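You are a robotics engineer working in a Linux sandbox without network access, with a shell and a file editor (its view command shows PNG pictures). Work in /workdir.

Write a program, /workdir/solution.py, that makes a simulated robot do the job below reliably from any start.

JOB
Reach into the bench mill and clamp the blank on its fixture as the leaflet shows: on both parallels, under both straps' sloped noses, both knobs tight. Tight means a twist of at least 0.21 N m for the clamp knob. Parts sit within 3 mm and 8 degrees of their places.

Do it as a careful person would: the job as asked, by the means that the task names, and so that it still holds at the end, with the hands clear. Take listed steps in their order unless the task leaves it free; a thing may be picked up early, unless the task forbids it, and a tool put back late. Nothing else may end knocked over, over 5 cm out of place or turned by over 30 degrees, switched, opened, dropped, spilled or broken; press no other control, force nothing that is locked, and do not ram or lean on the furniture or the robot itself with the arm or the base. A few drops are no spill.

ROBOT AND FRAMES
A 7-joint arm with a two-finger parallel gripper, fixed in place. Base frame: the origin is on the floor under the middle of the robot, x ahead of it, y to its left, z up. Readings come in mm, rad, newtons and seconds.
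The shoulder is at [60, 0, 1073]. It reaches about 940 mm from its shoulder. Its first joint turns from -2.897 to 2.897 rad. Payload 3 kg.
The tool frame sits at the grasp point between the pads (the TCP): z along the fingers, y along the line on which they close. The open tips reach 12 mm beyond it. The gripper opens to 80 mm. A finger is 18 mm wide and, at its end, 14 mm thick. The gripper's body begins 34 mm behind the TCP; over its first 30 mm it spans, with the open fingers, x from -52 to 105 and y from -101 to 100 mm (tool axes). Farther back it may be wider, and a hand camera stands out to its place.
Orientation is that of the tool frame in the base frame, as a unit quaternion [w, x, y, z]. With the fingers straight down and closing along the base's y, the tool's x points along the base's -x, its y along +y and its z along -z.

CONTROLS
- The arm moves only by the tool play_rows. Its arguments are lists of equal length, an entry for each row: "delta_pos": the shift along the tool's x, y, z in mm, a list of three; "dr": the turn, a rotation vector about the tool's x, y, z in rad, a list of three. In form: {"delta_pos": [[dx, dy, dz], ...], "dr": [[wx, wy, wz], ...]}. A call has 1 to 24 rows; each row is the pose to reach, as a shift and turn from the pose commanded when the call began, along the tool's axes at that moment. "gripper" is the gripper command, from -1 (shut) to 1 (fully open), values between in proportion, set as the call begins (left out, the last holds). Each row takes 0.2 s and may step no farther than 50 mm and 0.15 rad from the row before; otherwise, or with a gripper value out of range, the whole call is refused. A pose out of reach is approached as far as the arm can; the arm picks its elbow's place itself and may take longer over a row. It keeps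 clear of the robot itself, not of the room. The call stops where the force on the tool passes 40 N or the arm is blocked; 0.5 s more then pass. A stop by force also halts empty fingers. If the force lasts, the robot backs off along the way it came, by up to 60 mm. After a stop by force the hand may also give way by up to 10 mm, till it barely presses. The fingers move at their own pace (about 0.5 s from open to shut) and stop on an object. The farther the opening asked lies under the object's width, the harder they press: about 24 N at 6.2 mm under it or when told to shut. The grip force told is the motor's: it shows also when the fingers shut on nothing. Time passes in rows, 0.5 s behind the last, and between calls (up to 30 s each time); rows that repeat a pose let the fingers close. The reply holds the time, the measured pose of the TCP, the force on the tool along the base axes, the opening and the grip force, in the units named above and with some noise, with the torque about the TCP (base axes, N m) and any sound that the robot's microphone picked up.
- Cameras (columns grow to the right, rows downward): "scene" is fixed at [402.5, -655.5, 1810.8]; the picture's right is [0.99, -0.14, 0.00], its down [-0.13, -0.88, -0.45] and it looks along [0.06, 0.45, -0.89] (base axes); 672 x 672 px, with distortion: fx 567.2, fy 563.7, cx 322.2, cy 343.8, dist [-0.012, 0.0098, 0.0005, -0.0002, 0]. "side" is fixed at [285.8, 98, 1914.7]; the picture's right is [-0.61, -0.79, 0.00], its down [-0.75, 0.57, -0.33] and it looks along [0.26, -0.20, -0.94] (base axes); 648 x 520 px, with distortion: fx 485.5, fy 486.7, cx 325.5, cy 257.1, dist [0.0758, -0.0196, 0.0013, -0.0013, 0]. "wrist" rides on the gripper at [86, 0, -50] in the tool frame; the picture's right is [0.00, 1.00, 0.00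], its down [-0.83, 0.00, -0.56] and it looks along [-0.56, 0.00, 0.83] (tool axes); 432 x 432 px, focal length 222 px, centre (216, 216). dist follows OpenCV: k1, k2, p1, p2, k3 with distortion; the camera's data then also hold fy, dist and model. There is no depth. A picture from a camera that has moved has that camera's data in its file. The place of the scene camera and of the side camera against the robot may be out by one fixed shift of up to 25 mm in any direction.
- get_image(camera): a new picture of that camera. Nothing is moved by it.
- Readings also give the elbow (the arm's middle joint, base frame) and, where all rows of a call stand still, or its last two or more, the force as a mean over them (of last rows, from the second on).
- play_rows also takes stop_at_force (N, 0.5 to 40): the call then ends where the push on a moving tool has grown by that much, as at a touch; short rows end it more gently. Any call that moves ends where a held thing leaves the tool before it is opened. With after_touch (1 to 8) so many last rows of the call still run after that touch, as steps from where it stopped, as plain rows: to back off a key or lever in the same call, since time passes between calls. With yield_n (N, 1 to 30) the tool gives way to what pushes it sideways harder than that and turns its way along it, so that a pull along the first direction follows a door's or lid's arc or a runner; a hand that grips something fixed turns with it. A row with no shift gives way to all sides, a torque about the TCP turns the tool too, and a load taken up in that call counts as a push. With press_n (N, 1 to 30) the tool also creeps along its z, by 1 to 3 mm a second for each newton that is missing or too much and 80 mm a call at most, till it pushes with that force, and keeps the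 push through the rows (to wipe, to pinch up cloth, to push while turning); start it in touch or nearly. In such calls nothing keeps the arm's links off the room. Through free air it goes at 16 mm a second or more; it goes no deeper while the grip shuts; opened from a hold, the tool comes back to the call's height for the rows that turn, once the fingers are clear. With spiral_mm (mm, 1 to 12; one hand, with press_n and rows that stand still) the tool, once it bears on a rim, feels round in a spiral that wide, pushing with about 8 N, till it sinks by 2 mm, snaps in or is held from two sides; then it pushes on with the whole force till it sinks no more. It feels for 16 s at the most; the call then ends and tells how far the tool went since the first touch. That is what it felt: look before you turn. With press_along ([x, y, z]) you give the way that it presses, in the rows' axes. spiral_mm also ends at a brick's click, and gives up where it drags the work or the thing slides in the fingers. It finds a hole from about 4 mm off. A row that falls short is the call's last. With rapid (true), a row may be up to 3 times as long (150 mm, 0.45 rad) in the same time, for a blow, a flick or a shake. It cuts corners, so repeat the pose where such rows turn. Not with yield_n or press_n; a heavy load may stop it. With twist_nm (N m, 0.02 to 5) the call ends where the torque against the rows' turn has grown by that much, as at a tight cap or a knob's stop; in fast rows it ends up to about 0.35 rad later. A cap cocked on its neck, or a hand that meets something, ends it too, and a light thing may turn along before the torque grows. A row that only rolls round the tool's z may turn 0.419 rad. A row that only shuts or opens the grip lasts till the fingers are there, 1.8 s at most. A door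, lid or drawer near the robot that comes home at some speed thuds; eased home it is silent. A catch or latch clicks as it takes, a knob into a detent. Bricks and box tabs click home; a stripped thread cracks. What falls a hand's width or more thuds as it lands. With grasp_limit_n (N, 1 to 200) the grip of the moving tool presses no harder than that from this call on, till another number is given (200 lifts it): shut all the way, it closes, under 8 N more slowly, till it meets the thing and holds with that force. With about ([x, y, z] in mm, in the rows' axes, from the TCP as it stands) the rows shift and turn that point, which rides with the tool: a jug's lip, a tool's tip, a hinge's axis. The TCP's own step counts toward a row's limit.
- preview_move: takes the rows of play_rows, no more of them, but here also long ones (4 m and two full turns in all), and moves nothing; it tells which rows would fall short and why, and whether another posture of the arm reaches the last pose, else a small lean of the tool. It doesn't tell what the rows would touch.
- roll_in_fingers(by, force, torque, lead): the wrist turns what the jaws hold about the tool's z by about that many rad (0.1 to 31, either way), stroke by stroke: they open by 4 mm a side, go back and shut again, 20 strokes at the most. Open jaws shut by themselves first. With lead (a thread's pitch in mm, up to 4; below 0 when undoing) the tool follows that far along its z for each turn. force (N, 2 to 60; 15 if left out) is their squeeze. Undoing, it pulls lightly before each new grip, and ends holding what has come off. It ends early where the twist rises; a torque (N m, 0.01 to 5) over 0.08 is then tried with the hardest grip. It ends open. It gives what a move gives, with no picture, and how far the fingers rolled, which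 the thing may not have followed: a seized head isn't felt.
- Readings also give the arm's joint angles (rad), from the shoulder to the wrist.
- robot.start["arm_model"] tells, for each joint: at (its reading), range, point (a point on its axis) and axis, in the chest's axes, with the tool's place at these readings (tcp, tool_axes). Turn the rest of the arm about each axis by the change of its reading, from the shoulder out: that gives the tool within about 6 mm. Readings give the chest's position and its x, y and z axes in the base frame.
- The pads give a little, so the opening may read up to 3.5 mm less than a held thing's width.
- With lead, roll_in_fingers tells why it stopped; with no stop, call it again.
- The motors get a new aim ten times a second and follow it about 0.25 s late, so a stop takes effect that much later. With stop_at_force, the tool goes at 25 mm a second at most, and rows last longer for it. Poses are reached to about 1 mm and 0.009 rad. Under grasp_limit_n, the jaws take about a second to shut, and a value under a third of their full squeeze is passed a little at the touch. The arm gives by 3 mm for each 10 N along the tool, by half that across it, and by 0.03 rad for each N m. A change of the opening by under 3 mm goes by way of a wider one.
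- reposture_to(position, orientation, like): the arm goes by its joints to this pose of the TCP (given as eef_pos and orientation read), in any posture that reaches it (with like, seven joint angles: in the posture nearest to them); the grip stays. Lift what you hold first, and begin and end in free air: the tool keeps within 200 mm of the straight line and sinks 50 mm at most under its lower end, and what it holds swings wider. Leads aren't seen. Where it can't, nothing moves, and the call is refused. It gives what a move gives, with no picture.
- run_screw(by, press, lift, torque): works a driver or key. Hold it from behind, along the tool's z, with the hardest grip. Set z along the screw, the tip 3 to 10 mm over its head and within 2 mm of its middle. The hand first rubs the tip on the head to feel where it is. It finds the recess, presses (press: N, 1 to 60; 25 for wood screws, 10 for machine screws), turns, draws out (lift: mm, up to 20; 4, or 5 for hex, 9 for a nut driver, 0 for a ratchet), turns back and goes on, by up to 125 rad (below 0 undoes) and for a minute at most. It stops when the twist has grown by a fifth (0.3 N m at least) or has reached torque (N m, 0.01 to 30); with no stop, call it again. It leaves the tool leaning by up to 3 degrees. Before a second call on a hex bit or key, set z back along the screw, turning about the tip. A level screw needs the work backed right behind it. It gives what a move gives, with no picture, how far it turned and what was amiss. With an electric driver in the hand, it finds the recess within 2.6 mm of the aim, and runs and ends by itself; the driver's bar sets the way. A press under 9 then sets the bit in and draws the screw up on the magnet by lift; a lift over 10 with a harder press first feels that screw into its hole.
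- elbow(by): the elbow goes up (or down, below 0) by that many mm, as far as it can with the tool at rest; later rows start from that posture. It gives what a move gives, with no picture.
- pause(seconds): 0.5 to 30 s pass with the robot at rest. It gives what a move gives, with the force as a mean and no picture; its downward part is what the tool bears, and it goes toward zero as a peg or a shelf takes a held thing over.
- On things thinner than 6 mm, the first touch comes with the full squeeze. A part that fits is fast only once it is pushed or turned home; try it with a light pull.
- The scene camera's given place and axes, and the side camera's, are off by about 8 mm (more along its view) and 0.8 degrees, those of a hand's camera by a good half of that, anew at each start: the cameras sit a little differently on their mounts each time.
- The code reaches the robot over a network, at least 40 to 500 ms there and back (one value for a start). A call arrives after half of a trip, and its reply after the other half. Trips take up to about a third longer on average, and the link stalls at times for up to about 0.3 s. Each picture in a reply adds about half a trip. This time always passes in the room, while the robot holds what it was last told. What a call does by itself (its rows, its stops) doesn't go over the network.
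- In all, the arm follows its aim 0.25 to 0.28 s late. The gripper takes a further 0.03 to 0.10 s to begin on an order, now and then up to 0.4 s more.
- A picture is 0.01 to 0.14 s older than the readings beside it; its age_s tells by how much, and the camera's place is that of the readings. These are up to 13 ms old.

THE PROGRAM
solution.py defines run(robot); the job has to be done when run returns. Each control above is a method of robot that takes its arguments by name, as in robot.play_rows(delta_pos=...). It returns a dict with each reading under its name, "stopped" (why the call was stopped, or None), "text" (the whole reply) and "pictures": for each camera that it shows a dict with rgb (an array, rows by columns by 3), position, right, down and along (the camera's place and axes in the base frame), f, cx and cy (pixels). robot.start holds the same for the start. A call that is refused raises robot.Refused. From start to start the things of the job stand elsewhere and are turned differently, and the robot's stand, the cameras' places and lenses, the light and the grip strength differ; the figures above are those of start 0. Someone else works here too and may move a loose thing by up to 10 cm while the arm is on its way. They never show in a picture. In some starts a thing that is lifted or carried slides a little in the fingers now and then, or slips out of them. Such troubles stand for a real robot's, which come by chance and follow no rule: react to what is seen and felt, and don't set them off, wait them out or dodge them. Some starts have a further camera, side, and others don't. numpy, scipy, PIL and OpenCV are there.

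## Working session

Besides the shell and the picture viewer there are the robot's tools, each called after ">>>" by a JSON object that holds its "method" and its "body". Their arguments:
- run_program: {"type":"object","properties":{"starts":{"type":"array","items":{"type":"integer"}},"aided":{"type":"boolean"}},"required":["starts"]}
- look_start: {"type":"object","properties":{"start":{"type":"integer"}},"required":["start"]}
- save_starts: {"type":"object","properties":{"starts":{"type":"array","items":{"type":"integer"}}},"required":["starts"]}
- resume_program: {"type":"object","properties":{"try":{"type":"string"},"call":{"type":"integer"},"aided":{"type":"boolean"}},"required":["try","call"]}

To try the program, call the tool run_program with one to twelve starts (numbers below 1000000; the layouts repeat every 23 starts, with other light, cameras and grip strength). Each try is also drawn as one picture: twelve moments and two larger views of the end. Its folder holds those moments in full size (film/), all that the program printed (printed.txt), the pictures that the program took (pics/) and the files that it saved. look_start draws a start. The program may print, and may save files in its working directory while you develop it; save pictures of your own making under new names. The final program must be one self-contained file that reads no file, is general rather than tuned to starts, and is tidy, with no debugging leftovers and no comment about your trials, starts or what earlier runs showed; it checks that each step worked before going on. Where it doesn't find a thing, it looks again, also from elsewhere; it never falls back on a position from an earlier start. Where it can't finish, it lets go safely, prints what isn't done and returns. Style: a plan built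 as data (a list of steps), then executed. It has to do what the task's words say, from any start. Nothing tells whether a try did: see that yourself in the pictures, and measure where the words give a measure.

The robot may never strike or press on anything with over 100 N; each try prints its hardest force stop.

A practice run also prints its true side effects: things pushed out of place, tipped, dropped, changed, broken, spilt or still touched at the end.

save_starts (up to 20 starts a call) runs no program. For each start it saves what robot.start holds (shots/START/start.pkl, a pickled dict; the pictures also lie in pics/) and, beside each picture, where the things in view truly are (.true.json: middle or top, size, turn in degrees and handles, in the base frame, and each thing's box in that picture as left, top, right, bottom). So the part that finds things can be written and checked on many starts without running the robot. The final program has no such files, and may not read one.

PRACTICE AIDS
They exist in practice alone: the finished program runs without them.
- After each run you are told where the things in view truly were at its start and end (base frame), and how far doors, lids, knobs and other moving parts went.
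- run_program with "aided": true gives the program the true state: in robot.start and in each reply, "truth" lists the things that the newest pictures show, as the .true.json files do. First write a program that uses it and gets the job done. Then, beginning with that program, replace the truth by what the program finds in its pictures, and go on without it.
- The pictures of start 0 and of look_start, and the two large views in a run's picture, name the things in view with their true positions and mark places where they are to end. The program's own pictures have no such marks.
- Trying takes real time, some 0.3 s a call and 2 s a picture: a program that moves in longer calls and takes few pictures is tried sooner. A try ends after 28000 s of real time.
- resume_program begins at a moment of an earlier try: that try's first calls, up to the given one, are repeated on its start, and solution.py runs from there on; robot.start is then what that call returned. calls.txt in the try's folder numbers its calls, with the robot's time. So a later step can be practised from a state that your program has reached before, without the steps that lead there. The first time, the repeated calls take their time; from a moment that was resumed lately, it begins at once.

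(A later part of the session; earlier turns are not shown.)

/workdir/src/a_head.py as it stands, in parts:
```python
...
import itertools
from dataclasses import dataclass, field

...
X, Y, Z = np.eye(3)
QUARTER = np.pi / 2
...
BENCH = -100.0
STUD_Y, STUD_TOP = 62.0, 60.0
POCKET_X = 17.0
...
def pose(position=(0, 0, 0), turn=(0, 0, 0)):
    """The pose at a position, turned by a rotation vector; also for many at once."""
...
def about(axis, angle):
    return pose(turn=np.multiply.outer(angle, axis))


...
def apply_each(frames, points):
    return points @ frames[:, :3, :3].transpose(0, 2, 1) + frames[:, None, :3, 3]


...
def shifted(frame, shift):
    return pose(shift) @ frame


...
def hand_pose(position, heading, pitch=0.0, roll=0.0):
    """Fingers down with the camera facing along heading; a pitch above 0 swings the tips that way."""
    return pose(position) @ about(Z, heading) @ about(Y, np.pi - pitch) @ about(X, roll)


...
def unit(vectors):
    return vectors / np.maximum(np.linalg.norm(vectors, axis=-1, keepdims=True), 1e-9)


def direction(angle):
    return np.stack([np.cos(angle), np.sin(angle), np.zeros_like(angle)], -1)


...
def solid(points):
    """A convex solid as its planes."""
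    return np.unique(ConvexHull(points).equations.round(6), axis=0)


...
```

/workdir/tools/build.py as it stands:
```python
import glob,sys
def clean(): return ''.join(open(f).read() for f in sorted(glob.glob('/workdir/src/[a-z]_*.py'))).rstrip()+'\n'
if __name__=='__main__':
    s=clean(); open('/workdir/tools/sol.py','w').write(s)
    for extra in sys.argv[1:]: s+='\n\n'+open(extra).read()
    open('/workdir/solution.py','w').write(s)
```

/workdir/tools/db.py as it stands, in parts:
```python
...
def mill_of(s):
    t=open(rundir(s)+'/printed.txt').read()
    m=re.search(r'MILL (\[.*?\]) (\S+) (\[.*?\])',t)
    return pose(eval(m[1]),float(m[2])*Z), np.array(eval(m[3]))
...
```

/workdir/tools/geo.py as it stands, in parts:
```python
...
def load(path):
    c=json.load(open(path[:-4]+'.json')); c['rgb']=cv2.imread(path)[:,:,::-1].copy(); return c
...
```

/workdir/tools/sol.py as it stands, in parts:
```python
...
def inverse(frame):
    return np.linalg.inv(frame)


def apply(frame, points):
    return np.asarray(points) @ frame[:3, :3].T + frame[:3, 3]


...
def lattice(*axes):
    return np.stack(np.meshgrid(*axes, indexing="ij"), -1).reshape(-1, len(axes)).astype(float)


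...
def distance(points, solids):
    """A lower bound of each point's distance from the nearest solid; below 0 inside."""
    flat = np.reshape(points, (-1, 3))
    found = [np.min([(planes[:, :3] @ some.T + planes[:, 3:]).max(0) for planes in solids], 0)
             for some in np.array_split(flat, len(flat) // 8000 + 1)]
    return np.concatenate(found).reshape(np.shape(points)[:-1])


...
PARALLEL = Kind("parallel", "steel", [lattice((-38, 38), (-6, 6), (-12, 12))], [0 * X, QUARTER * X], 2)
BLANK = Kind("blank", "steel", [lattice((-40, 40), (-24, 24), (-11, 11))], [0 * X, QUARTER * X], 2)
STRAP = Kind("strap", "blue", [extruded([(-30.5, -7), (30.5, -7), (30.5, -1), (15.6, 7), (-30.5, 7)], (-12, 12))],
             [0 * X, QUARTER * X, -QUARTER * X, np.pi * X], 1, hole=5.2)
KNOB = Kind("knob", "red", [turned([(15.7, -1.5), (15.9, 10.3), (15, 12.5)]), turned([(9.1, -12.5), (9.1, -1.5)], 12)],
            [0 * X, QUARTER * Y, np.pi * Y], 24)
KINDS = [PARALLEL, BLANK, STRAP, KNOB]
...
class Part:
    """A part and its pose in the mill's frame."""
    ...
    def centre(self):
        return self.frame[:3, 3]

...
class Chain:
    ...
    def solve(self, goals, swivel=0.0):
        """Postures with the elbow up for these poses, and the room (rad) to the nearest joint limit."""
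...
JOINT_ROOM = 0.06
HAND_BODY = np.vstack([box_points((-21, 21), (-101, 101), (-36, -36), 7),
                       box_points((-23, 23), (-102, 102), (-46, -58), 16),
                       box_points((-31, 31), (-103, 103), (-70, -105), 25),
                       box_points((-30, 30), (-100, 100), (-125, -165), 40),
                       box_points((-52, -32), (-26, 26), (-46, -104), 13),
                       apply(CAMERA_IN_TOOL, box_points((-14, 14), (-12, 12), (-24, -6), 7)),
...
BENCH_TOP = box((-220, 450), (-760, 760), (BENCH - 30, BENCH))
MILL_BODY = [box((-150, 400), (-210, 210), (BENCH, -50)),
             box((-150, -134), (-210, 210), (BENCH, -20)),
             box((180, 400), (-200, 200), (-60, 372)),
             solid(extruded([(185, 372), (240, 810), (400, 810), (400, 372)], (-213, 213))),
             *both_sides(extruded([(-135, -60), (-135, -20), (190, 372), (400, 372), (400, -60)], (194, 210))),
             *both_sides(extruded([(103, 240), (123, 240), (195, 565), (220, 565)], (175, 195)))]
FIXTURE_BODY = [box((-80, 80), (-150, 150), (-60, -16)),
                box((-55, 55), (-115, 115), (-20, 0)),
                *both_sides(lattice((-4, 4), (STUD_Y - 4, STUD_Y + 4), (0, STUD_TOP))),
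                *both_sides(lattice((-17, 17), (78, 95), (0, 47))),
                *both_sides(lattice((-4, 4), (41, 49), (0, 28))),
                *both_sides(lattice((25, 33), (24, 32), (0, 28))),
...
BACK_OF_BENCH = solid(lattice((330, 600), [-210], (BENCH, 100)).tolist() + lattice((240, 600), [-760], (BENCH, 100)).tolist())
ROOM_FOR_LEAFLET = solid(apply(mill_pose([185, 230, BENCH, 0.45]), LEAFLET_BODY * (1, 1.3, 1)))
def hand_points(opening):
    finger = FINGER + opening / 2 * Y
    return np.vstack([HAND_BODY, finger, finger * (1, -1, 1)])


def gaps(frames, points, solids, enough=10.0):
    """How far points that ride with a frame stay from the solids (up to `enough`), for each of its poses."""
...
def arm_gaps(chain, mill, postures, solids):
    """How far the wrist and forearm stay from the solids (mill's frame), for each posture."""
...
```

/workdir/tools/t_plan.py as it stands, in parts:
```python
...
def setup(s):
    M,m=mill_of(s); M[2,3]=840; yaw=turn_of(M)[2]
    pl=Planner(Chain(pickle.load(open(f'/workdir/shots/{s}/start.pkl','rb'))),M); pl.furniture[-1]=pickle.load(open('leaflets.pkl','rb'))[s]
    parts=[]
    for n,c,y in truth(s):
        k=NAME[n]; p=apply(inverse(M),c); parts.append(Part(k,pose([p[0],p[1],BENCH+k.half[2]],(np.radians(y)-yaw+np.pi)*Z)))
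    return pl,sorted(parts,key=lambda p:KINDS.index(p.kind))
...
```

View /workdir/start0/pics/000_scene.png

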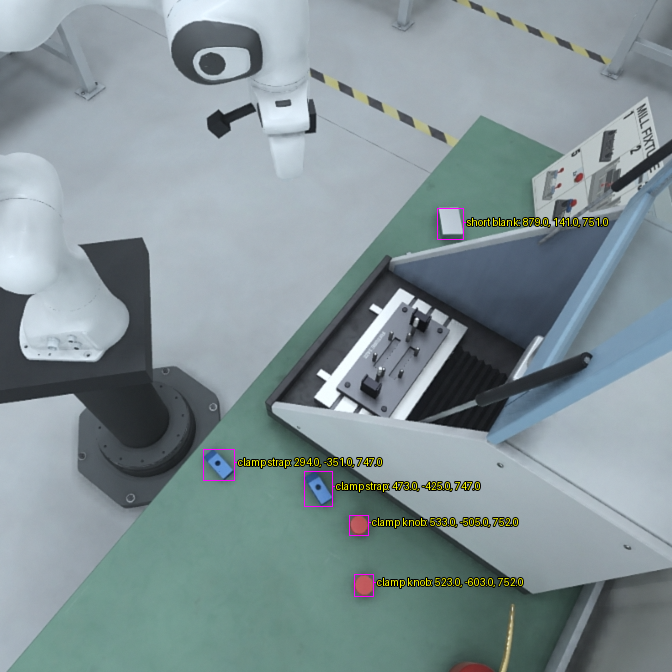

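```bash
cd /workdir/tools; export OMP_NUM_THREADS=1 OPENBLAS_NUM_THREADS=1; python3 build.py logwrap.py; cat > t_map.py <<'E'
from t_plan import *
ims=[]
for s in range(23):
    pl,parts=setup(s)
    k=0.3
    im=np.full((300,400,3),255,np.uint8)
    f=lambda p: np.round(np.stack([200-np.asarray(p)[...,1]*k,110-np.asarray(p)[...,0]*k],-1)).astype(np.int32)
    cv2.polylines(im,[f([(-150,-210),(-150,210),(400,210),(400,-210)])],True,(0,0,0))
    cv2.polylines(im,[f([(-220,-790),(-220,790)])],False,(0,150,0))
    g=lattice(range(-200,400,8),range(200,700,8),[-99]); 
    for q in f(g[distance(g,[pl.furniture[-1]])<0]): cv2.circle(im,tuple(int(v) for v in q),1,(200,200,200),-1)
    for p in parts:
        c=apply(p.frame,p.kind.corners); col={PARALLEL:(90,90,90),BLANK:(0,160,255),STRAP:(255,0,0),KNOB:(0,0,255)}[p.kind]
        cv2.fillConvexPoly(im,cv2.convexHull(f(c)),col)
    sh=apply(inverse(pl.mill),pl.chain.points[1]); cv2.circle(im,tuple(int(v) for v in f(sh)),4,(0,0,0),-1)
    r=np.sqrt(800**2-0); cv2.circle(im,tuple(int(v) for v in f(sh)),int(740*k),(180,180,180),1)
    cv2.putText(im,f'{s} sh {sh.round().astype(int)}',(5,14),0,0.45,(0,0,0)); cv2.rectangle(im,(0,0),(399,299),(0,0,0))
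    ims.append(im[:230])
ims.append(ims[0]*0)
cv2.imwrite('../view/map.png',np.vstack([np.hstack(ims[i:i+4]) for i in range(0,24,4)]))
E
timeout 200 python3 t_map.py; timeout 500 python3 t_plan.py "range(23)"
```

```text
0: [p [-99. 262.] h150 p-0.62 o16 w12 pad0.90] [p [  0. 284.] NONE] [b [-99. 421.] NONE] s4 [s [  16. -266.] NONE] [k [ 178. -356.] h-75 p-0.12 o0 w32 pad0.48] [k [ 115. -280.] h105 p0.50 o-0 w32 pad0.50] 3s
1: [p [-161.  118.] h-177 p-0.25 o10 w76 pad0.29] [p [-34. 267.] NONE] b2 s7 [s [  35. -253.] NONE] k3 [k [ 119. -309.] h-75 p-0.37 o-0 w32 pad0.48] 3s
2: p2 [p [-50. 248.] NONE] b2 s5 [s [  13. -259.] NONE] [k [-147. -262.] h45 p0.38 o0 w32 pad0.52] k3 1s
3: p2 [p [  5. 247.] NONE] b4 [s [ -52. -295.] h88 p0.00 o0 w61 pad0.14] s16 k3 [k [-159. -235.] h-120 p-0.12 o0 w32 pad0.48] 1s
4: [p [-163.  170.] h170 p-0.25 o10 w76 pad0.29] [p [125. 289.] h-92 p0.13 o5 w76 pad0.31] [b [-113.  285.] h175 p-0.75 o24 w48 pad0.76] s4 [s [  46. -373.] h11 p0.38 o-10 w24 pad0.43] k3 k3 1s
5: p3 [p [-57. 258.] h59 p-0.75 o-0 w76 pad0.60] [b [-176.  111.] NONE] s4 s6 k3 [k [ 128. -326.] h-105 p-0.37 o0 w32 pad0.48] 1s
6: p7 p16 [b [-98. 435.] h-160 p-0.88 o16 w48 pad0.76] s4 [s [ 127. -239.] h-125 p-0.88 o24 w24 pad0.36] k3 k4 2s
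7: [p [-89. 270.] h-128 p0.38 o-16 w12 pad0.76] [p [ 59. 251.] NONE] [b [-15. 470.] NONE] [s [-175. -103.] NONE] s5 k3 [k [  59. -260.] h90 p0.63 o0 w32 pad0.48] 2s
8: [p [-164.   95.] NONE] [p [143. 225.] NONE] b3 s4 [s [ -51. -242.] h64 p0.50 o-24 w24 pad0.43] [k [-188. -194.] h150 p-1.12 o0 w32 pad0.48] k3 3s
9: p2 [p [ 87. 255.] NONE] b4 [s [-165.   38.] NONE] [s [  -4. -330.] NONE] k3 k3 3s
10: p2 [p [-28. 266.] h-126 p0.38 o-16 w12 pad0.76] b0 s11 s4 k3 k3 1s
11: p2 [p [ 73. 247.] NONE] [b [ 23. 383.] NONE] s4 [s [-159. -255.] NONE] k3 [k [ 103. -266.] h105 p0.63 o0 w32 pad0.50] 3s
12: [p [-60. 271.] NONE] [p [  2. 264.] NONE] [b [-122.  432.] NONE] s16 [s [-124. -261.] NONE] [k [ -47. -265.] h90 p0.13 o0 w32 pad0.48] [k [  96. -327.] h105 p0.25 o0 w32 pad0.48] 3s
13: p5 p8 b0 s4 s8 k3 [k [  87. -226.] NONE] 1s
14: p6 [p [ 83. 249.] NONE] [b [-68. 296.] NONE] s4 [s [ -77. -255.] h112 p0.25 o-10 w24 pad0.45] [k [  49. -350.] h90 p0.25 o0 w32 pad0.50] [k [ 119. -254.] h-90 p-0.75 o0 w32 pad0.48] 2s
15: [p [-132.  252.] h-42 p0.25 o-10 w76 pad0.29] [p [ 87. 249.] NONE] b0 [s [-163. -274.] h62 p0.00 o0 w61 pad0.14] [s [  14. -302.] NONE] [k [ -93. -248.] h90 p0.38 o-0 w32 pad0.50] k3 3s
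16: [p [-168.  133.] h-178 p-0.25 o0 w76 pad0.62] [p [-32. 221.] NONE] [b [-104.  409.] NONE] [s [-153. -272.] h57 p0.00 o-0 w61 pad0.14] [s [   4. -267.] h98 p0.00 o0 w61 pad0.14] k3 [k [ 199. -243.] h90 p0.63 o0 w32 pad0.50] 2s
17: [p [-153.  226.] h102 p-0.25 o-0 w76 pad0.62] [p [  5. 292.] h131 p-0.37 o0 w76 pad0.62] b0 s13 s4 k3 [k [ 126. -420.] NONE] 2s
18: p5 [p [  4. 284.] h-113 p0.25 o-5 w76 pad0.52] b0 s4 s17 k3 [k [  23. -251.] h75 p0.63 o-0 w32 pad0.40] 1s
19: p2 [p [-47. 287.] h87 p-0.50 o0 w76 pad0.60] b0 [s [-142. -293.] h79 p0.00 o-0 w61 pad0.14] s6 [k [-178. -212.] h-135 p-0.12 o0 w32 pad0.48] [k [ 179. -310.] h90 p0.38 o0 w32 pad0.52] 1s
20: [p [-170.   68.] NONE] [p [-117.  284.] h-94 p0.38 o-0 w76 pad0.62] b0 s13 s7 [k [ -96. -232.] h90 p0.50 o-5 w32 pad0.43] k3 1s
21: p5 p3 [b [-104.  256.] NONE] s4 [s [-149. -290.] h72 p0.00 o-0 w61 pad0.14] [k [-125. -228.] h-90 p-0.37 o0 w32 pad0.48] [k [ 158. -304.] h90 p0.50 o0 w32 pad0.52] 1s
22: [p [-81. 290.] h116 p-0.25 o10 w76 pad0.29] [p [-49. 406.] h-128 p-0.37 o24 w12 pad0.76] b8 s4 [s [  93. -267.] NONE] k7 [k [ 226. -272.] h-120 p-0.75 o-0 w32 pad0.48] 2s
```

View /workdir/view/map.png

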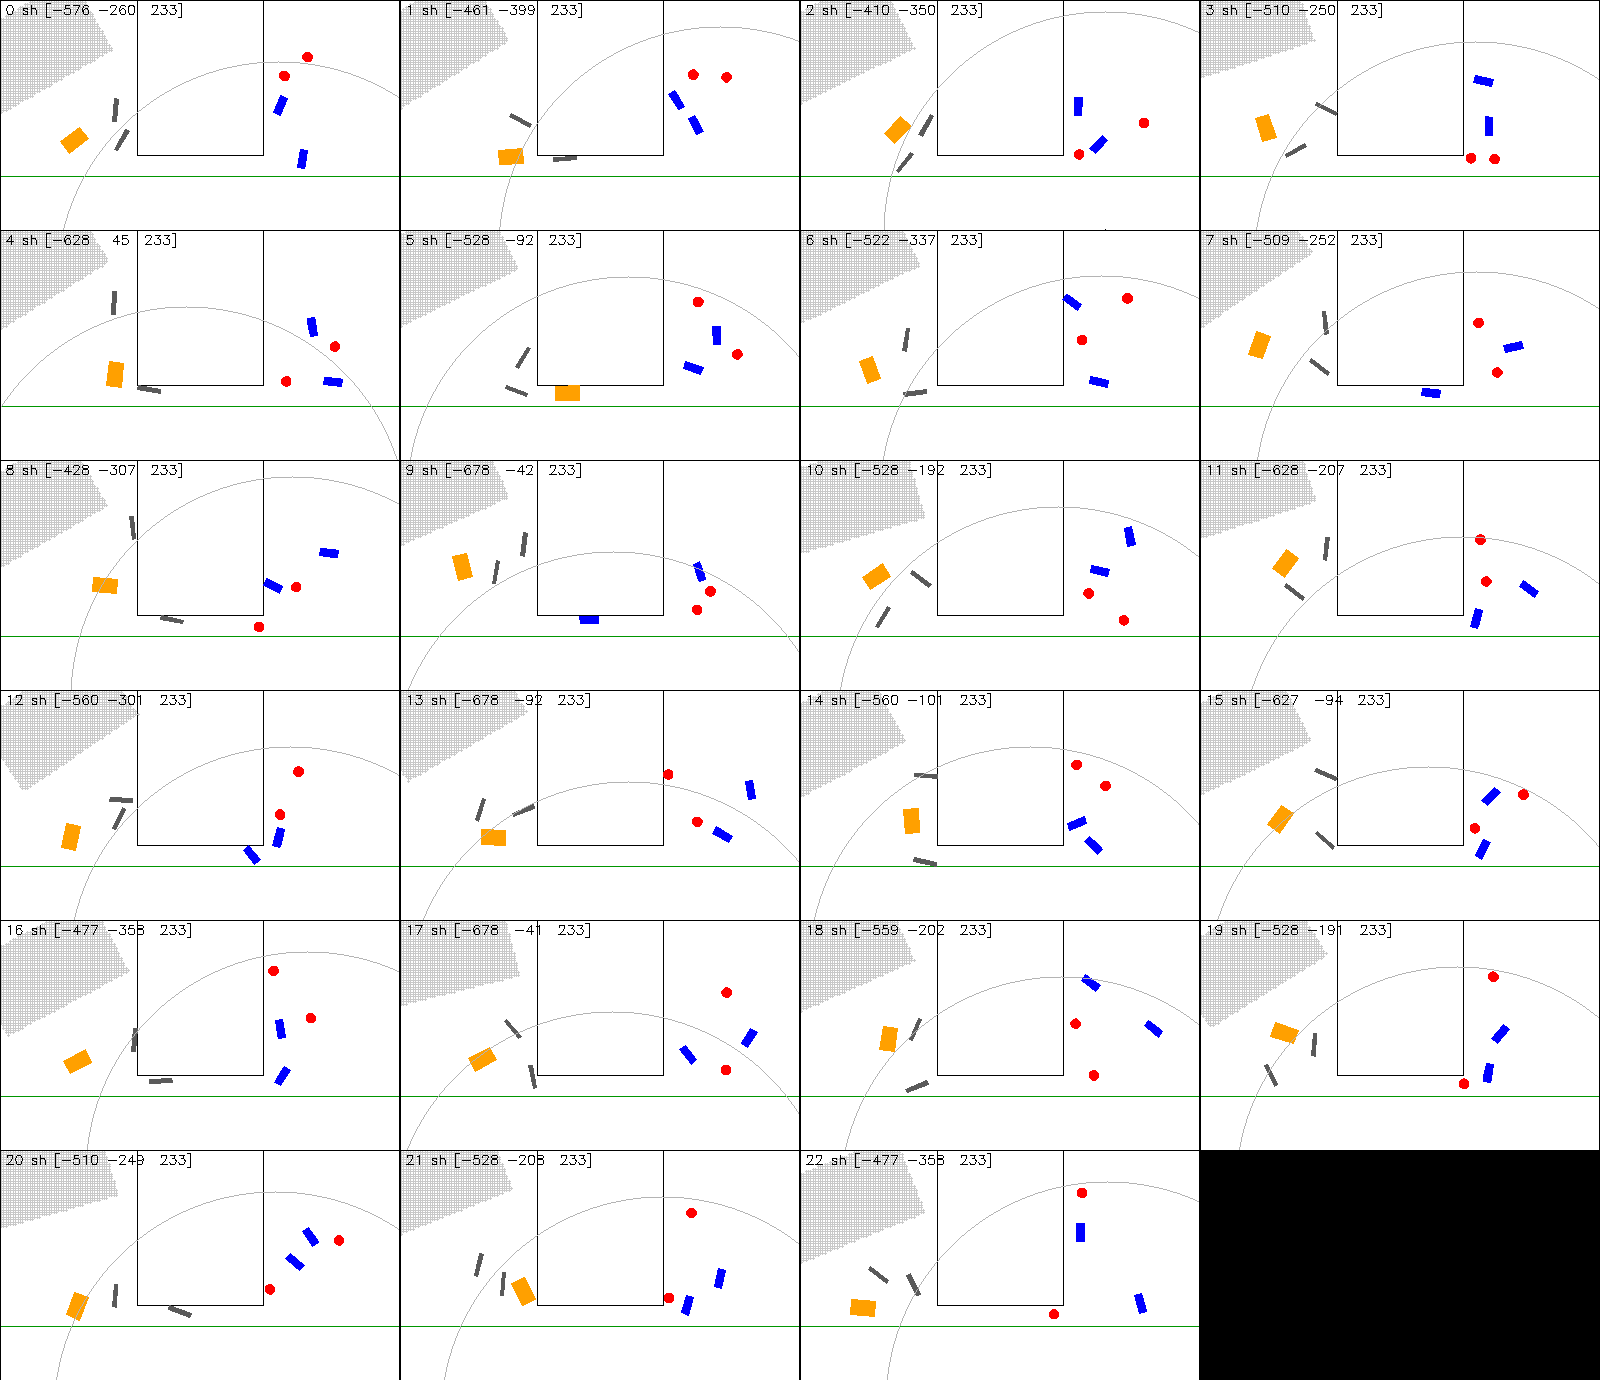

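```bash
cd /workdir/tools; cat x_survey.py mont.py; cat > /tmp/l.py <<'E'
from db import *
log=pickle.load(open('/workdir/runs/011_start13/log.pkl','rb'))
M,_=mill_of(13)
for i,(n,kw,r) in enumerate(log):
    if not isinstance(r,dict) or not 38<=i<=52: continue
    T=r.get('truth'); T=T['things'] if isinstance(T,dict) else T
    b=[apply(inverse(M),t['centre']).round().tolist() for t in (T or []) if 'blank' in t['name']]
    print(i,n,r.get('t'),apply(inverse(M),r['eef_pos']).round(1) if 'eef_pos' in r else '',r.get('wrist_force'),(r['stopped'] or '')[:30],b, list(r['pictures']))
print(log[44][2]['text'][:1500])
E
PYTHONPATH=. timeout 60 python3 /tmp/l.py; cat ../runs/011_start13/printed.txt | tail -30 | cut -c1-220; ls ../runs/011_start13
```

```text
def run(robot):
    cell = Cell(robot); cell.find_fixture(); print('MILL', cell.mill[:3,3].round(2).tolist(), turn_of(cell.mill)[2].round(5), cell.arm.mount.round(4).tolist())
    for side in (1, -1):
        for views in ([((-100, side * y, z), side*h, p) for y, z, h, p in ((370,170,0,0),(330,170,0.2,0),(300,150,0.4,0),(280,130,0.6,0.1),(260,120,0.8,0.2))],):
            goals = cell.reachable([cell.hand_at(*v) for v in views])
            print(side, len(goals))
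            cell.travel(goals[0]); cell.arm.look()
import sys, cv2, numpy as np
def mont(files, out, cols=3, w=660):
    ims=[]
    for f in files:
        im=cv2.imread(f) if isinstance(f,str) else f
        if im is None: im=np.zeros((10,10,3),np.uint8)
        s=w/max(im.shape[:2]); im=cv2.resize(im,None,fx=s,fy=s,interpolation=cv2.INTER_CUBIC if s>1 else cv2.INTER_AREA)
        c=np.zeros((w,w,3),np.uint8); c[:im.shape[0],:im.shape[1]]=im[:w,:w]
        if isinstance(f,str): cv2.putText(c,f[-34:],(3,14),0,0.45,(0,255,255),1)
        ims.append(c)
    while len(ims)%cols: ims.append(np.zeros((w,w,3),np.uint8))
    cv2.imwrite(out,np.vstack([np.hstack(ims[i:i+cols]) for i in range(0,len(ims),cols)]))
if __name__=='__main__':
    mont(sys.argv[4:],sys.argv[1],int(sys.argv[2]),int(sys.argv[3]))
   #44 play_rows None ["joints allow a turn about the tool's z of: [2.094, -4.189]"]
blank 5 0 0 0 Fz 4.7 Fd -5.0 moved 27.8 dz -17.1 None 78.0
   #45 play_rows None ["joints allow a turn about the tool's z of: [2.094, -4.189]"]
   blank [-149.2  448.5  -90.2] 89 tilt 0
   #48 play_rows None ["joints allow a turn about the tool's z of: [1.92, -4.189]"]
   #49 play_rows stopped in row 5: the force on the tool changed by as much as was asked; the commanded pose now lies on the row's line, as far along as the tool got ["joints allow a turn about the tool's z of: [1.92, -4
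   #50 play_rows None ["joints allow a turn about the tool's z of: [2.094, -4.363]"]
blank 12 0 0 3.14 Fz 12.5 Fd -3.8 moved 26.2 dz 0.0 None 88.3
   #51 play_rows None ["joints allow a turn about the tool's z of: [2.094, -4.363]"]
   blank [-149.3  420.2  -90.2] 89 tilt 0
   #54 play_rows None ["joints allow a turn about the tool's z of: [2.269, -4.712]"]
   #55 play_rows stopped in row 5: the force on the tool changed by as much as was asked; the commanded pose now lies on the row's line, as far along as the tool got ["joints allow a turn about the tool's z of: [2.269, -
   #56 play_rows None ["joints allow a turn about the tool's z of: [2.269, -4.712]"]
blank 12 30 0.4 1.57 Fz 11.3 Fd -3.8 moved 27.0 dz -0.2 None 98.5
   #57 play_rows None ["joints allow a turn about the tool's z of: [2.269, -4.712]"]
   blank [-176.8  421.   -90.2] 89 tilt 0
Traceback (most recent call last):
  File "solution.py", line 1069, in run
    _run(robot)
    ~~~~^^^^^^^
  File "solution.py", line 1037, in run
    cell.travel(cell.hand_at((c[0],c[1],0),0.5,0.0)); c,yaw=tr(name,c[:2])
    ~~~~~~~~~~~^^^^^^^^^^^^^^^^^^^^^^^^^^^^^^^^^^^^^
  File "solution.py", line 974, in travel
    raise Trouble("no free way for the arm")
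<run_path>.Trouble: no free way for the arm
calls.txt
film
film.png
log.pkl
pics
printed.txt
solution.pyTraceback (most recent call last):
  File "/tmp/l.py", line 1, in <module>
    from db import *
  File "/workdir/tools/db.py", line 3, in <module>
    import sol
  File "/workdir/tools/sol.py", line 9, in <module>
    import cv2
ModuleNotFoundError: No module named 'cv2'
```

```bash
cd /workdir/tools; PYTHONPATH=$PYTHONPATH:. timeout 60 python3 /tmp/l.py
```

```text
38 reposture_to 65.1 [-149.7 -214.9   70.8] [-0.3, 0.6, -0.1]  [[-123.0, 356.0, -89.0]] []
39 reposture_to 68.0 [-150.2  213.6  201. ] [0.6, 0.1, -1.2]  [[-123.0, 356.0, -89.0]] []
40 reposture_to 70.6 [-123.7  356.1    0.8] [-0.5, 0.1, 0.2]  [[-123.0, 356.0, -89.0]] []
41 get_image None  None  [[-123.0, 356.0, -89.0]] ['wrist']
42 play_rows 72.4 [-121.3  355.2  -55.8] [0.9, 0.7, 0.0]  [[-150.0, 448.0, -89.0]] []
43 play_rows 74.3 [-122.7  355.4  -70.8] [0.5, 0.6, 1.3]  [[-150.0, 448.0, -89.0]] []
44 play_rows 78.0 [-121.2  384.   -87.9] [3.8, -3.3, 4.7]  [[-150.0, 448.0, -89.0]] []
45 play_rows 79.4 [-122.   384.1  -40.8] [-0.2, -0.4, -0.1]  [[-150.0, 448.0, -89.0]] []
46 reposture_to 80.6 [-122.7  356.     1.2] [0.8, -0.2, -0.5]  [[-150.0, 448.0, -89.0]] []
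47 get_image None  None  [[-150.0, 448.0, -89.0]] ['wrist']
48 play_rows 82.8 [-149.3  447.   -56.9] [-0.8, 0.2, -0.1]  [[-150.0, 448.0, -89.0]] []
49 play_rows 84.5 [-149.8  447.5  -66. ] [-0.6, 0.2, 0.9] stopped in row 5: the force on [[-149.0, 449.0, -89.0]] []
50 play_rows 88.3 [-148.9  421.3  -66. ] [-1.6, 3.8, 12.5]  [[-149.0, 423.0, -89.0]] []
51 play_rows 89.6 [-151.   420.7  -25. ] [1.1, -0.5, -0.6]  [[-150.0, 420.0, -89.0]] []
52 reposture_to 91.0 [-150.   448.2    1.3] [-0.2, 0.1, -1.1]  [[-150.0, 420.0, -89.0]] []
t: 78.0
eef_pos: [116.7, 730.0, 752.3]
orientation: [0.001, -0.599, 0.801, -0.002]
wrist_force: [3.8, -3.3, 4.7]
mean force: [3.03, -3.48, 5.13]
ft_torque: [-0.06, 0.03, 0.01]
width: 0.0
grasp_force: 30.3
joint angles: [1.473, 1.018, 0.028, 1.328, -0.038, 0.798, 0.229]
elbow: [86.8, 311.2, 1168.0]
joints allow a turn about the tool's z of: [2.094, -4.189]
chest position: [-0.0, -0.1, 1073.0]
chest axes: [[1.0, 0.0, 0.0], [0.0, 1.0, 0.0002], [0.0, -0.0002, 1.0]]
```

```bash
cd /workdir; cp -r src /tmp/src_ctx3; cat > src/f_plan.py <<'E'
# ------------------------------------------------------------------------------------- choosing moves

PAD = lattice(np.linspace(-7.5, 7.5, 6), [0], np.linspace(-6.5, 10.5, 7))
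SHUT_TIPS = lattice((-9, 9), (-14, 14), [12])
HOVER = 70.0
HAND_MARGIN, ARM_MARGIN = 2.0, 8.0
LETTING_GO = 3.0
SEATS = {PARALLEL: [pose((x, 0, 6), QUARTER * Z) for x in (POCKET_X, -POCKET_X)],
         BLANK: [pose((0, 0, 29), QUARTER * Z)],
         STRAP: [pose((0, side * STUD_Y, 47), -side * QUARTER * Z) for side in (1, -1)],
         KNOB: [pose((0, side * STUD_Y, 66.5)) for side in (1, -1)]}
OPEN_BENCH = lattice(range(-160, 81, 40), [side * y for y in range(280, 501, 40) for side in (1, -1)], [BENCH])


@dataclass
class Grasps:
    """Ways to hold a part or press on it: the tool's poses in the part's frame, and what goes with each."""
    holds: np.ndarray
    widths: np.ndarray
    openings: np.ndarray
    pads: np.ndarray
    costs: np.ndarray

    def __len__(self):
        return len(self.costs)

    def __getitem__(self, which):
        return Grasps(*(column[which] for column in vars(self).values()))

    def by_cost(self):
        return self[np.argsort(self.costs, kind="stable")[:np.isfinite(self.costs).sum()]]


@dataclass
class Move:
    """The next thing to do with a part: "seat" it, or "carry" or "drag" it to a handier place."""
    way: str
    part: Part
    grasp: Grasps
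    goal: np.ndarray
    cost: float


def lie_of(part):
    """The heading of a lying part's length, and its corners about its middle."""
    lengthwise = part.frame[:3, 0] if abs(part.frame[2, 0]) < 0.7 else part.frame[:3, 2]
    return np.arctan2(lengthwise[1], lengthwise[0]), apply(part.frame, part.kind.corners) - part.centre


def grasps_on(part, pitches=np.arange(-9, 7) * 0.125, offsets=(0, 5, 10, 16, 24, 31), rises=(-6, -3, 0, 3)):
    """The ways to close the pads on two sides of a lying part, the plainest first."""
    kind, (length, corners) = part.kind, lie_of(part)
    headings = length + np.arange(4) * QUARTER
    if kind is KNOB and abs(part.frame[2, 2]) > 0.7:
        headings, offsets = np.arange(24) * np.pi / 12, [0]
    heading, pitch, offset, rise = lattice(headings, pitches, np.union1d(offsets, np.negative(offsets)), rises).T
    centres = part.centre + offset[:, None] * direction(heading) + (corners[:, 2].max() + rise[:, None]) * Z
    holds = inverse(part.frame) @ hand_pose(centres, heading, pitch)
    widths = np.ptp(direction(heading + QUARTER) @ corners.T, axis=1).round()
    sunk = (widths / 2 - 1.5)[:, None, None] * holds[:, None, :3, 1]
    pads = np.min([(distance(apply_each(holds, PAD) + side * sunk, kind.solids[:1]) < 0).mean(1) for side in (1, -1)], 0)
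    costs = 10 * abs(pitch) + 0.25 * abs(offset) + 12 * (0.7 - pads).clip(0) + 5.0 * (widths > 55)
    usable = np.flatnonzero((widths < 77) & (pads > 0.12))
    usable = usable[gaps(holds[usable], HAND_BODY, kind.solids[:1], 3) > 2]
    both = np.r_[usable, usable[widths[usable] < 70]]
    narrow = np.arange(len(both)) >= len(usable)
    openings = np.minimum(widths[both] + np.where(narrow, 5, 14), 80)
    return Grasps(holds[both], widths[both], openings, pads[both], costs[both] + 2.0 * narrow).by_cost()


def presses_on(part):
    """The ways to set the shut fingertips on a lying part's top, the plainest first."""
    length, corners = lie_of(part)
    spots = apply(about(Z, length), lattice((0, 12, -12, 24, -24, 32, -32), (0, 16, -16), [corners[:, 2].max()]))
    around = (part.centre + spots - 0.5 * Z)[:, None] + 5 * direction(length + np.arange(4) * QUARTER)
    spots = spots[distance(apply(inverse(part.frame), around), part.kind.solids[:1]).max(1) < 0]
    heading, pitch, roll = lattice(np.arange(24) * np.pi / 12, np.arange(-6, 5) * 0.19, (0, 0.2, -0.2, 0.4, -0.4)).T
    tools = hand_pose((0, 0, 0), heading, pitch, roll)
    tips = apply_each(tools, SHUT_TIPS)
    lowest = tips[..., 2:] < tips[..., 2:].min(1, keepdims=True) + 0.1
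    touch = (tips * lowest).sum(1) / lowest.sum(1)
    holds = np.concatenate([inverse(part.frame) @ pose(part.centre + spot - touch) @ tools for spot in spots])
    costs = np.add.outer(0.15 * np.linalg.norm(spots[:, :2], axis=1), 6 * abs(pitch) + 20 * abs(roll)).ravel()
    return Grasps(holds, *np.zeros((3, len(costs))), costs).by_cost()


def backed_off(tools, length=HOVER):
    """The tool's poses drawn back, halfway between straight up and against the fingers' direction."""
    return pose(length * unit(Z - tools[..., :3, 2])) @ tools


def raised(tools, length=HOVER):
    return pose(length * Z) @ tools


class Planner:
    """Finds moves, in the mill's frame, that the arm can make without touching anything."""

    def __init__(self, chain, mill):
        self.chain, self.mill = chain, mill
        self.leaflet = ROOM_FOR_LEAFLET

    @property
    def furniture(self):
        return MILL_BODY + FIXTURE_BODY + [BACK_OF_BENCH, self.leaflet]

    def arm_room(self, tools):
        """The gap between the arm and the furniture; below 0 also where a pose is out of reach."""
        if not len(tools):
            return np.empty(0)
        postures, room = self.chain.solve(self.mill @ tools)
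        return np.where(room > JOINT_ROOM, arm_gaps(self.chain, self.mill, postures, self.furniture + [BENCH_TOP]), -99)

    def tightness(self, tools, openings, others, away=backed_off, slack=0.0):
        """A cost for coming to and leaving each pose with little room; infinite where it can't be done."""
        hand, arm = np.full((2, len(tools)), 60.0)
        openings = np.broadcast_to(openings, len(tools))
        for length in (0, HOVER, 25):
            for opening in np.unique(openings):
                some = (openings == opening) & (hand >= HAND_MARGIN) & (arm >= ARM_MARGIN)
                poses, points = away(tools[some], length), hand_points(opening)
                above_bench = (poses[:, 2, :3] @ points.T).min(1) + poses[:, 2, 3] - BENCH
                room = np.minimum(gaps(poses, points, self.furniture + others, 6) + slack, 3 * (above_bench + slack) - 3.5)
                hand[some] = np.minimum(hand[some], room)
            some = (hand >= HAND_MARGIN) & (arm >= ARM_MARGIN) & (length != 25)
            arm[some] = np.minimum(arm[some], self.arm_room(away(tools[some], length)) + 2 * slack)
        return np.where((hand >= HAND_MARGIN) & (arm >= ARM_MARGIN), (6 - hand).clip(0) + 0.2 * (25 - arm).clip(0), np.inf)

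    def possible(self, grasps, frame, others, enough):
        """The best of the grasps that can be taken with the part at this pose, with their tightness."""
        costs = np.full(len(grasps), np.inf)
        for start in range(0, len(grasps), 200):
            some = grasps[start:start + 200]
            costs[start:start + 200] = some.costs + self.tightness(frame @ some.holds, some.openings, others)
            if (costs < some.costs[-1] + 4).sum() >= enough:
                break
        return replace(grasps, costs=costs).by_cost()[:enough]

    def costs_at(self, frames, grasps, others, away=backed_off):
        """A table of what each grasp costs with the part at each pose."""
        tools = (frames[:, None] @ grasps.holds).reshape(-1, 4, 4)
        costs = self.tightness(tools, np.tile(grasps.openings, len(frames)), others, away)
        return costs.reshape(len(frames), len(grasps)) + grasps.costs

    def seating(self, kind, grasps, seats, others):
        """For each grasp the cost of seating the part with it, and the part's pose in the handiest seat."""
        frames = np.array([seat @ twin for seat in seats for twin in kind.twins])
        tools = frames[:, None] @ grasps.holds
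        letting_go = replace(grasps, openings=np.minimum(grasps.widths + 2 * LETTING_GO, 80))
        costs = self.costs_at(frames, letting_go, others, raised) + abs(np.arctan2(-tools[..., 0, 1], tools[..., 1, 1]) - 0.8) / 2
        costs += np.repeat(3.0 * np.arange(len(seats)), len(kind.twins))[:, None]
        return costs.min(0), frames[costs.argmin(0)]

    def seat_moves(self, part, seats, others):
        """Take the part where it lies and put it in one of the seats."""
        if not part.upright:
            return []
        grasps = grasps_on(part, [0]) if part.kind is KNOB else grasps_on(part, np.arange(-6, 7) * 0.125, (0, 5, 10, 16))
        grasps = self.possible(grasps[grasps.pads > 0.3], part.frame, others, 4 if part.kind is KNOB else 40)
        costs, goals = self.seating(part.kind, grasps, seats, others)
        return [Move("seat", part, grasps[index], goals[index], costs[index])
                for index in np.argsort(costs)[:3] if np.isfinite(costs[index])]

    def handiness(self, part, frames, others):
        """What the plainest grasps would cost with the upright part at each pose."""
        plain = grasps_on(part, [0], [0], [0])
        plain = plain[(plain.widths < 55) & (plain.openings > plain.widths + 9)]
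        return self.costs_at(frames, plain[::5 if part.kind is KNOB else 1], others).min(1)

    def free(self, kind, frames, others, margin):
        """Whether the part would lie on the bench with this margin all round, at each pose."""
        on_bench = distance(apply_each(frames, kind.corners) * (1, 1, 0) + (BENCH - 15) * Z, [BENCH_TOP]).max(1) < -min(margin, 12)
        return on_bench & (gaps(frames, kind.points, self.furniture + others, margin + 1) >= margin)

    def carry_moves(self, part, others):
        """Take the part any way it can be taken and set it down where the plainest grasp will do."""
        grasps = self.possible(grasps_on(part), part.frame, others, 12)
        if not len(grasps):
            return []
        lying = shifted(part.frame, BENCH * -Z - part.centre * (1, 1, 0))
        spots = OPEN_BENCH[np.argsort(np.linalg.norm(OPEN_BENCH - part.centre, axis=1))]
        for some in np.array_split(spots, 6):
            turns = np.arange(-5, 7) * np.pi / 6
            goals = (pose(some)[:, None] @ about(Z, turns) @ lying).reshape(-1, 4, 4)
            costs = 0.02 * np.linalg.norm(goals[:, :3, 3] - part.centre, axis=1) + np.tile(abs(turns), len(some))
            costs[~self.free(part.kind, goals, others, 25)] = np.inf
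            costs[np.isfinite(costs)] += 2 * self.handiness(part, goals[np.isfinite(costs)], others)
            best = np.argsort(costs)[:min(np.isfinite(costs).sum(), 30)]
            table = self.costs_at(goals[best], grasps, others) + costs[best, None]
            if np.isfinite(table).any():
                return [Move("carry", part, grasps[index], goals[best[table[:, index].argmin()]], 20 + table[:, index].min())
                        for index in np.argsort(table.min(0))[:3] if np.isfinite(table[:, index]).any()]
        return []

    def drag_moves(self, part, others):
        """Slide the part over the bench, under the fingertips, to where it can be taken or toward there."""
        presses = self.possible(presses_on(part), part.frame, others, 30)
        ways, lengths = direction(lie_of(part)[0] + np.arange(24) * np.pi / 12), np.arange(1, 15) * 20.0
        if part.kind is KNOB or abs(part.centre[1]) < 260:
            ways = np.vstack([ways, Y, -Y])
        lie, start_gap = direction(lie_of(part)[0]), gaps(part.frame, part.kind.points, self.furniture + others, 8)[0]
        tipping = np.linalg.norm(np.cross(ways, lie), axis=1) ** 2 * (10 if part.kind is PARALLEL and part.upright else 0)
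        trial = grasps_on(part, (0, 0.25, -0.25, 0.5), [0], [0])
        trial = trial[(trial.pads > 0.3) & (trial.widths < 55) & (trial.openings > trial.widths + 9)][::5 if part.kind is KNOB else 1]
        costs, moves = np.tile(presses.costs, (len(ways), 1)) + tipping[:, None], []
        for length in lengths:
            goals = pose(length * ways) @ part.frame
            going = np.isfinite(costs).any(1) & self.free(part.kind, goals, others, min(start_gap - 1, 7))
            going &= self.free(part.kind, pose(-10 * ways) @ goals, others, min(start_gap - 1, 7))
            costs[~going] = np.inf
            if not going.any() or (moves and min(move.cost for move in moves) < 40 + 0.06 * length + presses.costs[0]):
                break
            costs[going] = np.maximum(costs[going], self.costs_at(goals[going], presses, others) + tipping[going, None])
            going = np.flatnonzero(np.isfinite(costs).any(1))
            after = self.costs_at(goals[going], trial, others).min(1, initial=np.inf)
            remote = np.linalg.norm(abs(goals[going, :2, 3] + 110 * X[:2]) - (0, 350), axis=1)
            for way, rest in zip(going, np.minimum(after, 30 + 0.3 * remote)):
                moves.append(Move("drag", part, presses[costs[way].argmin()], goals[way], 40 + 0.06 * length + costs[way].min() + rest))
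        return sorted(moves, key=lambda move: move.cost)[:6]

    def moves(self, wanted, seats, parts):
        """The moves that bring one of the wanted parts nearer to a seat, the most promising first."""
        def others(part):
            return [other.solid() for other in parts if other is not part]

        for find in (lambda part: self.seat_moves(part, seats, others(part)),
                     lambda part: self.carry_moves(part, others(part)),
                     lambda part: self.drag_moves(part, others(part))):
            yield from sorted((move for part in wanted for move in find(part)), key=lambda move: move.cost)


E
sed -i 's/^from dataclasses import dataclass, field/from dataclasses import dataclass, replace/' src/a_head.py
cat > tools/t_sim.py <<'E'
from t_plan import *
def dsc(m):
    T=m.part.frame@m.grasp.holds; h=np.arctan2(-T[0,1],T[1,1])
    return f'h{np.degrees(h):.0f} p{np.arcsin(T[:3,2]@direction(h)):.2f} r{np.arcsin(T[2,1]):.1f} w{m.grasp.widths:.0f}'
def simulate(pl,parts):
    out=''; seated=[]; ok=True
    for kind in KINDS:
        seats=list(SEATS[kind]); n=0
        while seats:
            n+=1; t=time.time()
            m=next(pl.moves([p for p in parts if p.kind is kind],seats,parts+seated),None)
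            if m is None or n>9:
                out+=f'!!{kind.name} {[p.centre[:2].round().tolist() for p in parts if p.kind is kind]} '; ok=False
                parts=[p for p in parts if p.kind is not kind]; seated+=[Part(kind,s) for s in seats]; break
            if m.way=='seat':
                out+=f'{kind.name[0]}{m.cost:.0f} '; parts.remove(m.part); seated.append(Part(kind,m.goal)); seats=[s for s in seats if np.linalg.norm(s[:3,3]-m.goal[:3,3])>1]
            else:
                out+=f'[{m.way[0]}{m.cost:.0f} {m.part.centre[0]:.0f},{m.part.centre[1]:.0f}>{m.goal[0,3]:.0f},{m.goal[1,3]:.0f} {dsc(m)}]'; m.part.frame=m.goal
    return out,ok
def one(s):
    pl,parts=setup(s); t=time.time()
    out,ok=simulate(pl,parts)
    return f'{s}: {out}{time.time()-t:.0f}s'
if __name__=='__main__':
    from multiprocessing import Pool
    for r in Pool(2).imap(one,eval(sys.argv[1])): print(r,flush=True)
E
sed -i 's/pl.furniture\[-1\]=pickle/pl.leaflet=pickle/' tools/t_plan.py
cd tools; export OMP_NUM_THREADS=1 OPENBLAS_NUM_THREADS=1; python3 build.py logwrap.py; timeout 560 python3 t_sim.py "range(23)"
```

```text
0: [c36 -99,262>-120,320 h150 p-0.88 r0.0 w12]p2 [d56 0,284>-65,329 h135 p-0.57 r0.0 w0]p3 [d46 -99,421>-136,406 h-0 p0.38 r0.0 w0]b0 s4 [d56 16,-266>-62,-328 h-120 p-0.76 r0.0 w0]s4 [c35 178,-356>80,-400 h-75 p-0.12 r0.0 w32]k3 [c40 115,-280>80,-400 h105 p0.50 r0.0 w32]k3 9s
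1: [c52 -161,118>-160,-280 h-177 p-0.25 r0.0 w76]p3 [d64 -34,267>-87,296 h-105 p0.00 r0.2 w0]p3 b2 s9 [d56 35,-253>-35,-325 h-90 p-0.76 r0.0 w0]s4 k3 [c37 119,-309>80,-360 h-75 p-0.37 r0.0 w32]k3 11s
2: p2 [d52 -50,248>-137,297 h-90 p0.38 r0.0 w0]p3 b2 s5 [d54 13,-259>-30,-327 h-120 p-0.76 r0.0 w0]s4 k3 [c36 -147,-262>-80,-320 h45 p0.38 r0.0 w32]k3 5s
3: p2 [d64 5,247>-85,291 h120 p-0.76 r0.0 w0]p3 b5 s15 [c43 -52,-295>-80,-320 h88 p0.00 r0.0 w61]s4 k3 [c34 -159,-235>-160,-320 h-120 p-0.12 r0.0 w32]k3 5s
4: [c41 125,289>80,360 h-92 p0.13 r0.0 w76]p2 [c45 -163,170>-160,360 h170 p-0.25 r0.0 w76]p3 [c39 -113,285>-160,320 h175 p-0.88 r0.0 w48]b0 s4 [c51 46,-373>-80,-440 h11 p0.38 r0.0 w24]s4 k3 k3 4s
5: p3 p22 [d53 -176,111>-181,250 h180 p-0.57 r0.0 w0]b0 s4 s8 k3 [c38 128,-326>80,-440 h90 p0.50 r0.0 w32]k3 2s
6: p6 p17 [c38 -98,435>-160,360 h-160 p-0.88 r0.0 w48]b0 s4 [c60 127,-239>80,-400 h-125 p-0.88 r0.0 w24]s4 k3 k5 2s
7: p27 [d73 59,251>-125,328 h124 p-0.99 r-0.2 w0]p3 [d50 -15,470>-75,417 h75 p0.57 r0.0 w0]b0 s5 [d127 -175,-103>-196,-261 h-174 p-0.41 r0.4 w0]s6 k3 [c40 59,-260>-40,-320 h-120 p-0.75 r0.0 w32]k3 5s
8: [d60 -164,95>-164,275 h180 p-1.14 r0.0 w0]p2 !!parallel [[143.0, 225.0]] b4 s4 [c55 -51,-242>-40,-400 h64 p0.50 r0.0 w24]s4 k3 [d60 -188,-194>-185,-274 h-90 p-1.14 r0.0 w0][c38 -185,-274>-80,-320 h120 p0.50 r0.0 w32]k3 7s
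9: p2 [d62 87,255>-24,342 h120 p-0.76 r0.0 w0]p3 b5 [d52 -4,-330>-19,-409 h75 p0.38 r0.0 w0]s4 [d71 -165,38>-173,258 h171 p-0.96 r0.1 w0]s6 k3 k3 8s
10: p2 [c35 -28,266>-80,320 h-126 p0.38 r0.0 w12]p3 b0 s4 s11 k3 k3 2s
11: p2 !!parallel [[73.0, 247.0]] [d55 23,383>-75,367 h-0 p0.57 r0.0 w0]b0 s4 [c54 -159,-255>-160,-320 h74 p0.00 r0.0 w61]s4 k3 [c40 103,-266>80,-400 h90 p0.62 r0.0 w32]k3 5s
12: [d48 -60,271>-121,323 h-105 p0.19 r0.0 w0]p2 [d68 2,264>-99,329 h-100 p0.21 r0.4 w0]p3 [d47 -122,432>-162,387 h45 p0.38 r0.0 w0]b0 s19 [c54 -124,-261>-120,-320 h74 p0.00 r0.0 w61]s5 [c33 -47,-265>-80,-320 h90 p0.13 r0.0 w32]k3 [c37 96,-327>80,-400 h105 p0.25 r0.0 w32]k3 8s
13: p5 p8 b0 s4 s6 k3 [d65 87,-226>-42,-280 h-115 p-1.15 r0.1 w0]k4 2s
14: p6 [d53 83,249>70,308 h120 p-0.95 r0.0 w0][c27 70,308>40,360 h87 p-0.25 r0.0 w12]p3 [d44 -68,296>-60,335 h-120 p0.00 r0.0 w0]b0 s4 [c44 -77,-255>-120,-320 h112 p0.13 r0.0 w24]s4 [c37 49,-350>0,-400 h90 p0.25 r0.0 w32]k3 [c43 119,-254>0,-400 h-105 p-0.88 r0.0 w32]k3 5s
15: p25 [d69 87,249>15,344 h126 p-0.58 r-0.2 w0]p3 b0 [c44 -163,-274>-160,-320 h62 p0.00 r0.0 w61]s4 [d54 14,-302>-63,-323 h60 p0.57 r0.0 w0]s4 k4 [c36 -93,-248>-120,-320 h90 p0.38 r0.0 w32]k3 9s
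16: p15 !!parallel [[-32.0, 221.0]] [d47 -104,409>-148,368 h45 p0.38 r0.0 w0]b0 [c47 -153,-272>-160,-320 h57 p0.00 r0.0 w61]s4 [c54 4,-267>-40,-320 h98 p0.00 r0.0 w61]s5 k3 [c45 199,-243>80,-400 h-105 p-0.88 r0.0 w32]k3 6s
17: p16 p18 b0 s4 s12 k3 [d62 126,-420>9,-447 h-7 p0.77 r0.1 w0]k3 2s
18: p5 p18 b0 s4 s14 k3 [c41 23,-251>-40,-320 h-105 p-0.88 r0.0 w32]k3 1s
19: p2 p19 b0 s7 [c42 -142,-293>-160,-320 h79 p0.00 r0.0 w61]s4 [c36 -178,-212>-160,-320 h-135 p-0.25 r0.0 w32]k3 [c38 179,-310>80,-400 h75 p0.50 r0.0 w32]k3 3s
20: p19 [d61 -170,68>-170,288 h180 p-0.76 r0.0 w0]p3 b0 s8 s13 k3 [c43 -96,-232>-80,-320 h-90 p-1.00 r0.0 w32]k3 3s
21: p3 p6 [d49 -104,256>-77,332 h-105 p0.38 r0.0 w0]b0 s4 [c42 -149,-290>-160,-320 h72 p0.00 r0.0 w61]s4 [c38 158,-304>80,-400 h90 p0.50 r0.0 w32]k3 [c38 -125,-228>-120,-320 h-90 p-0.37 r0.0 w32]k3 4s
22: [c38 -49,406>-160,360 h-128 p-0.37 r0.0 w12]p2 [d51 -81,290>-78,330 h-105 p0.00 r0.0 w0]p3 b9 s4 [d56 93,-267>93,-367 h-120 p-0.76 r0.0 w0]s4 k7 [c46 226,-272>80,-400 h-120 p-0.87 r0.0 w32]k3 5s
```

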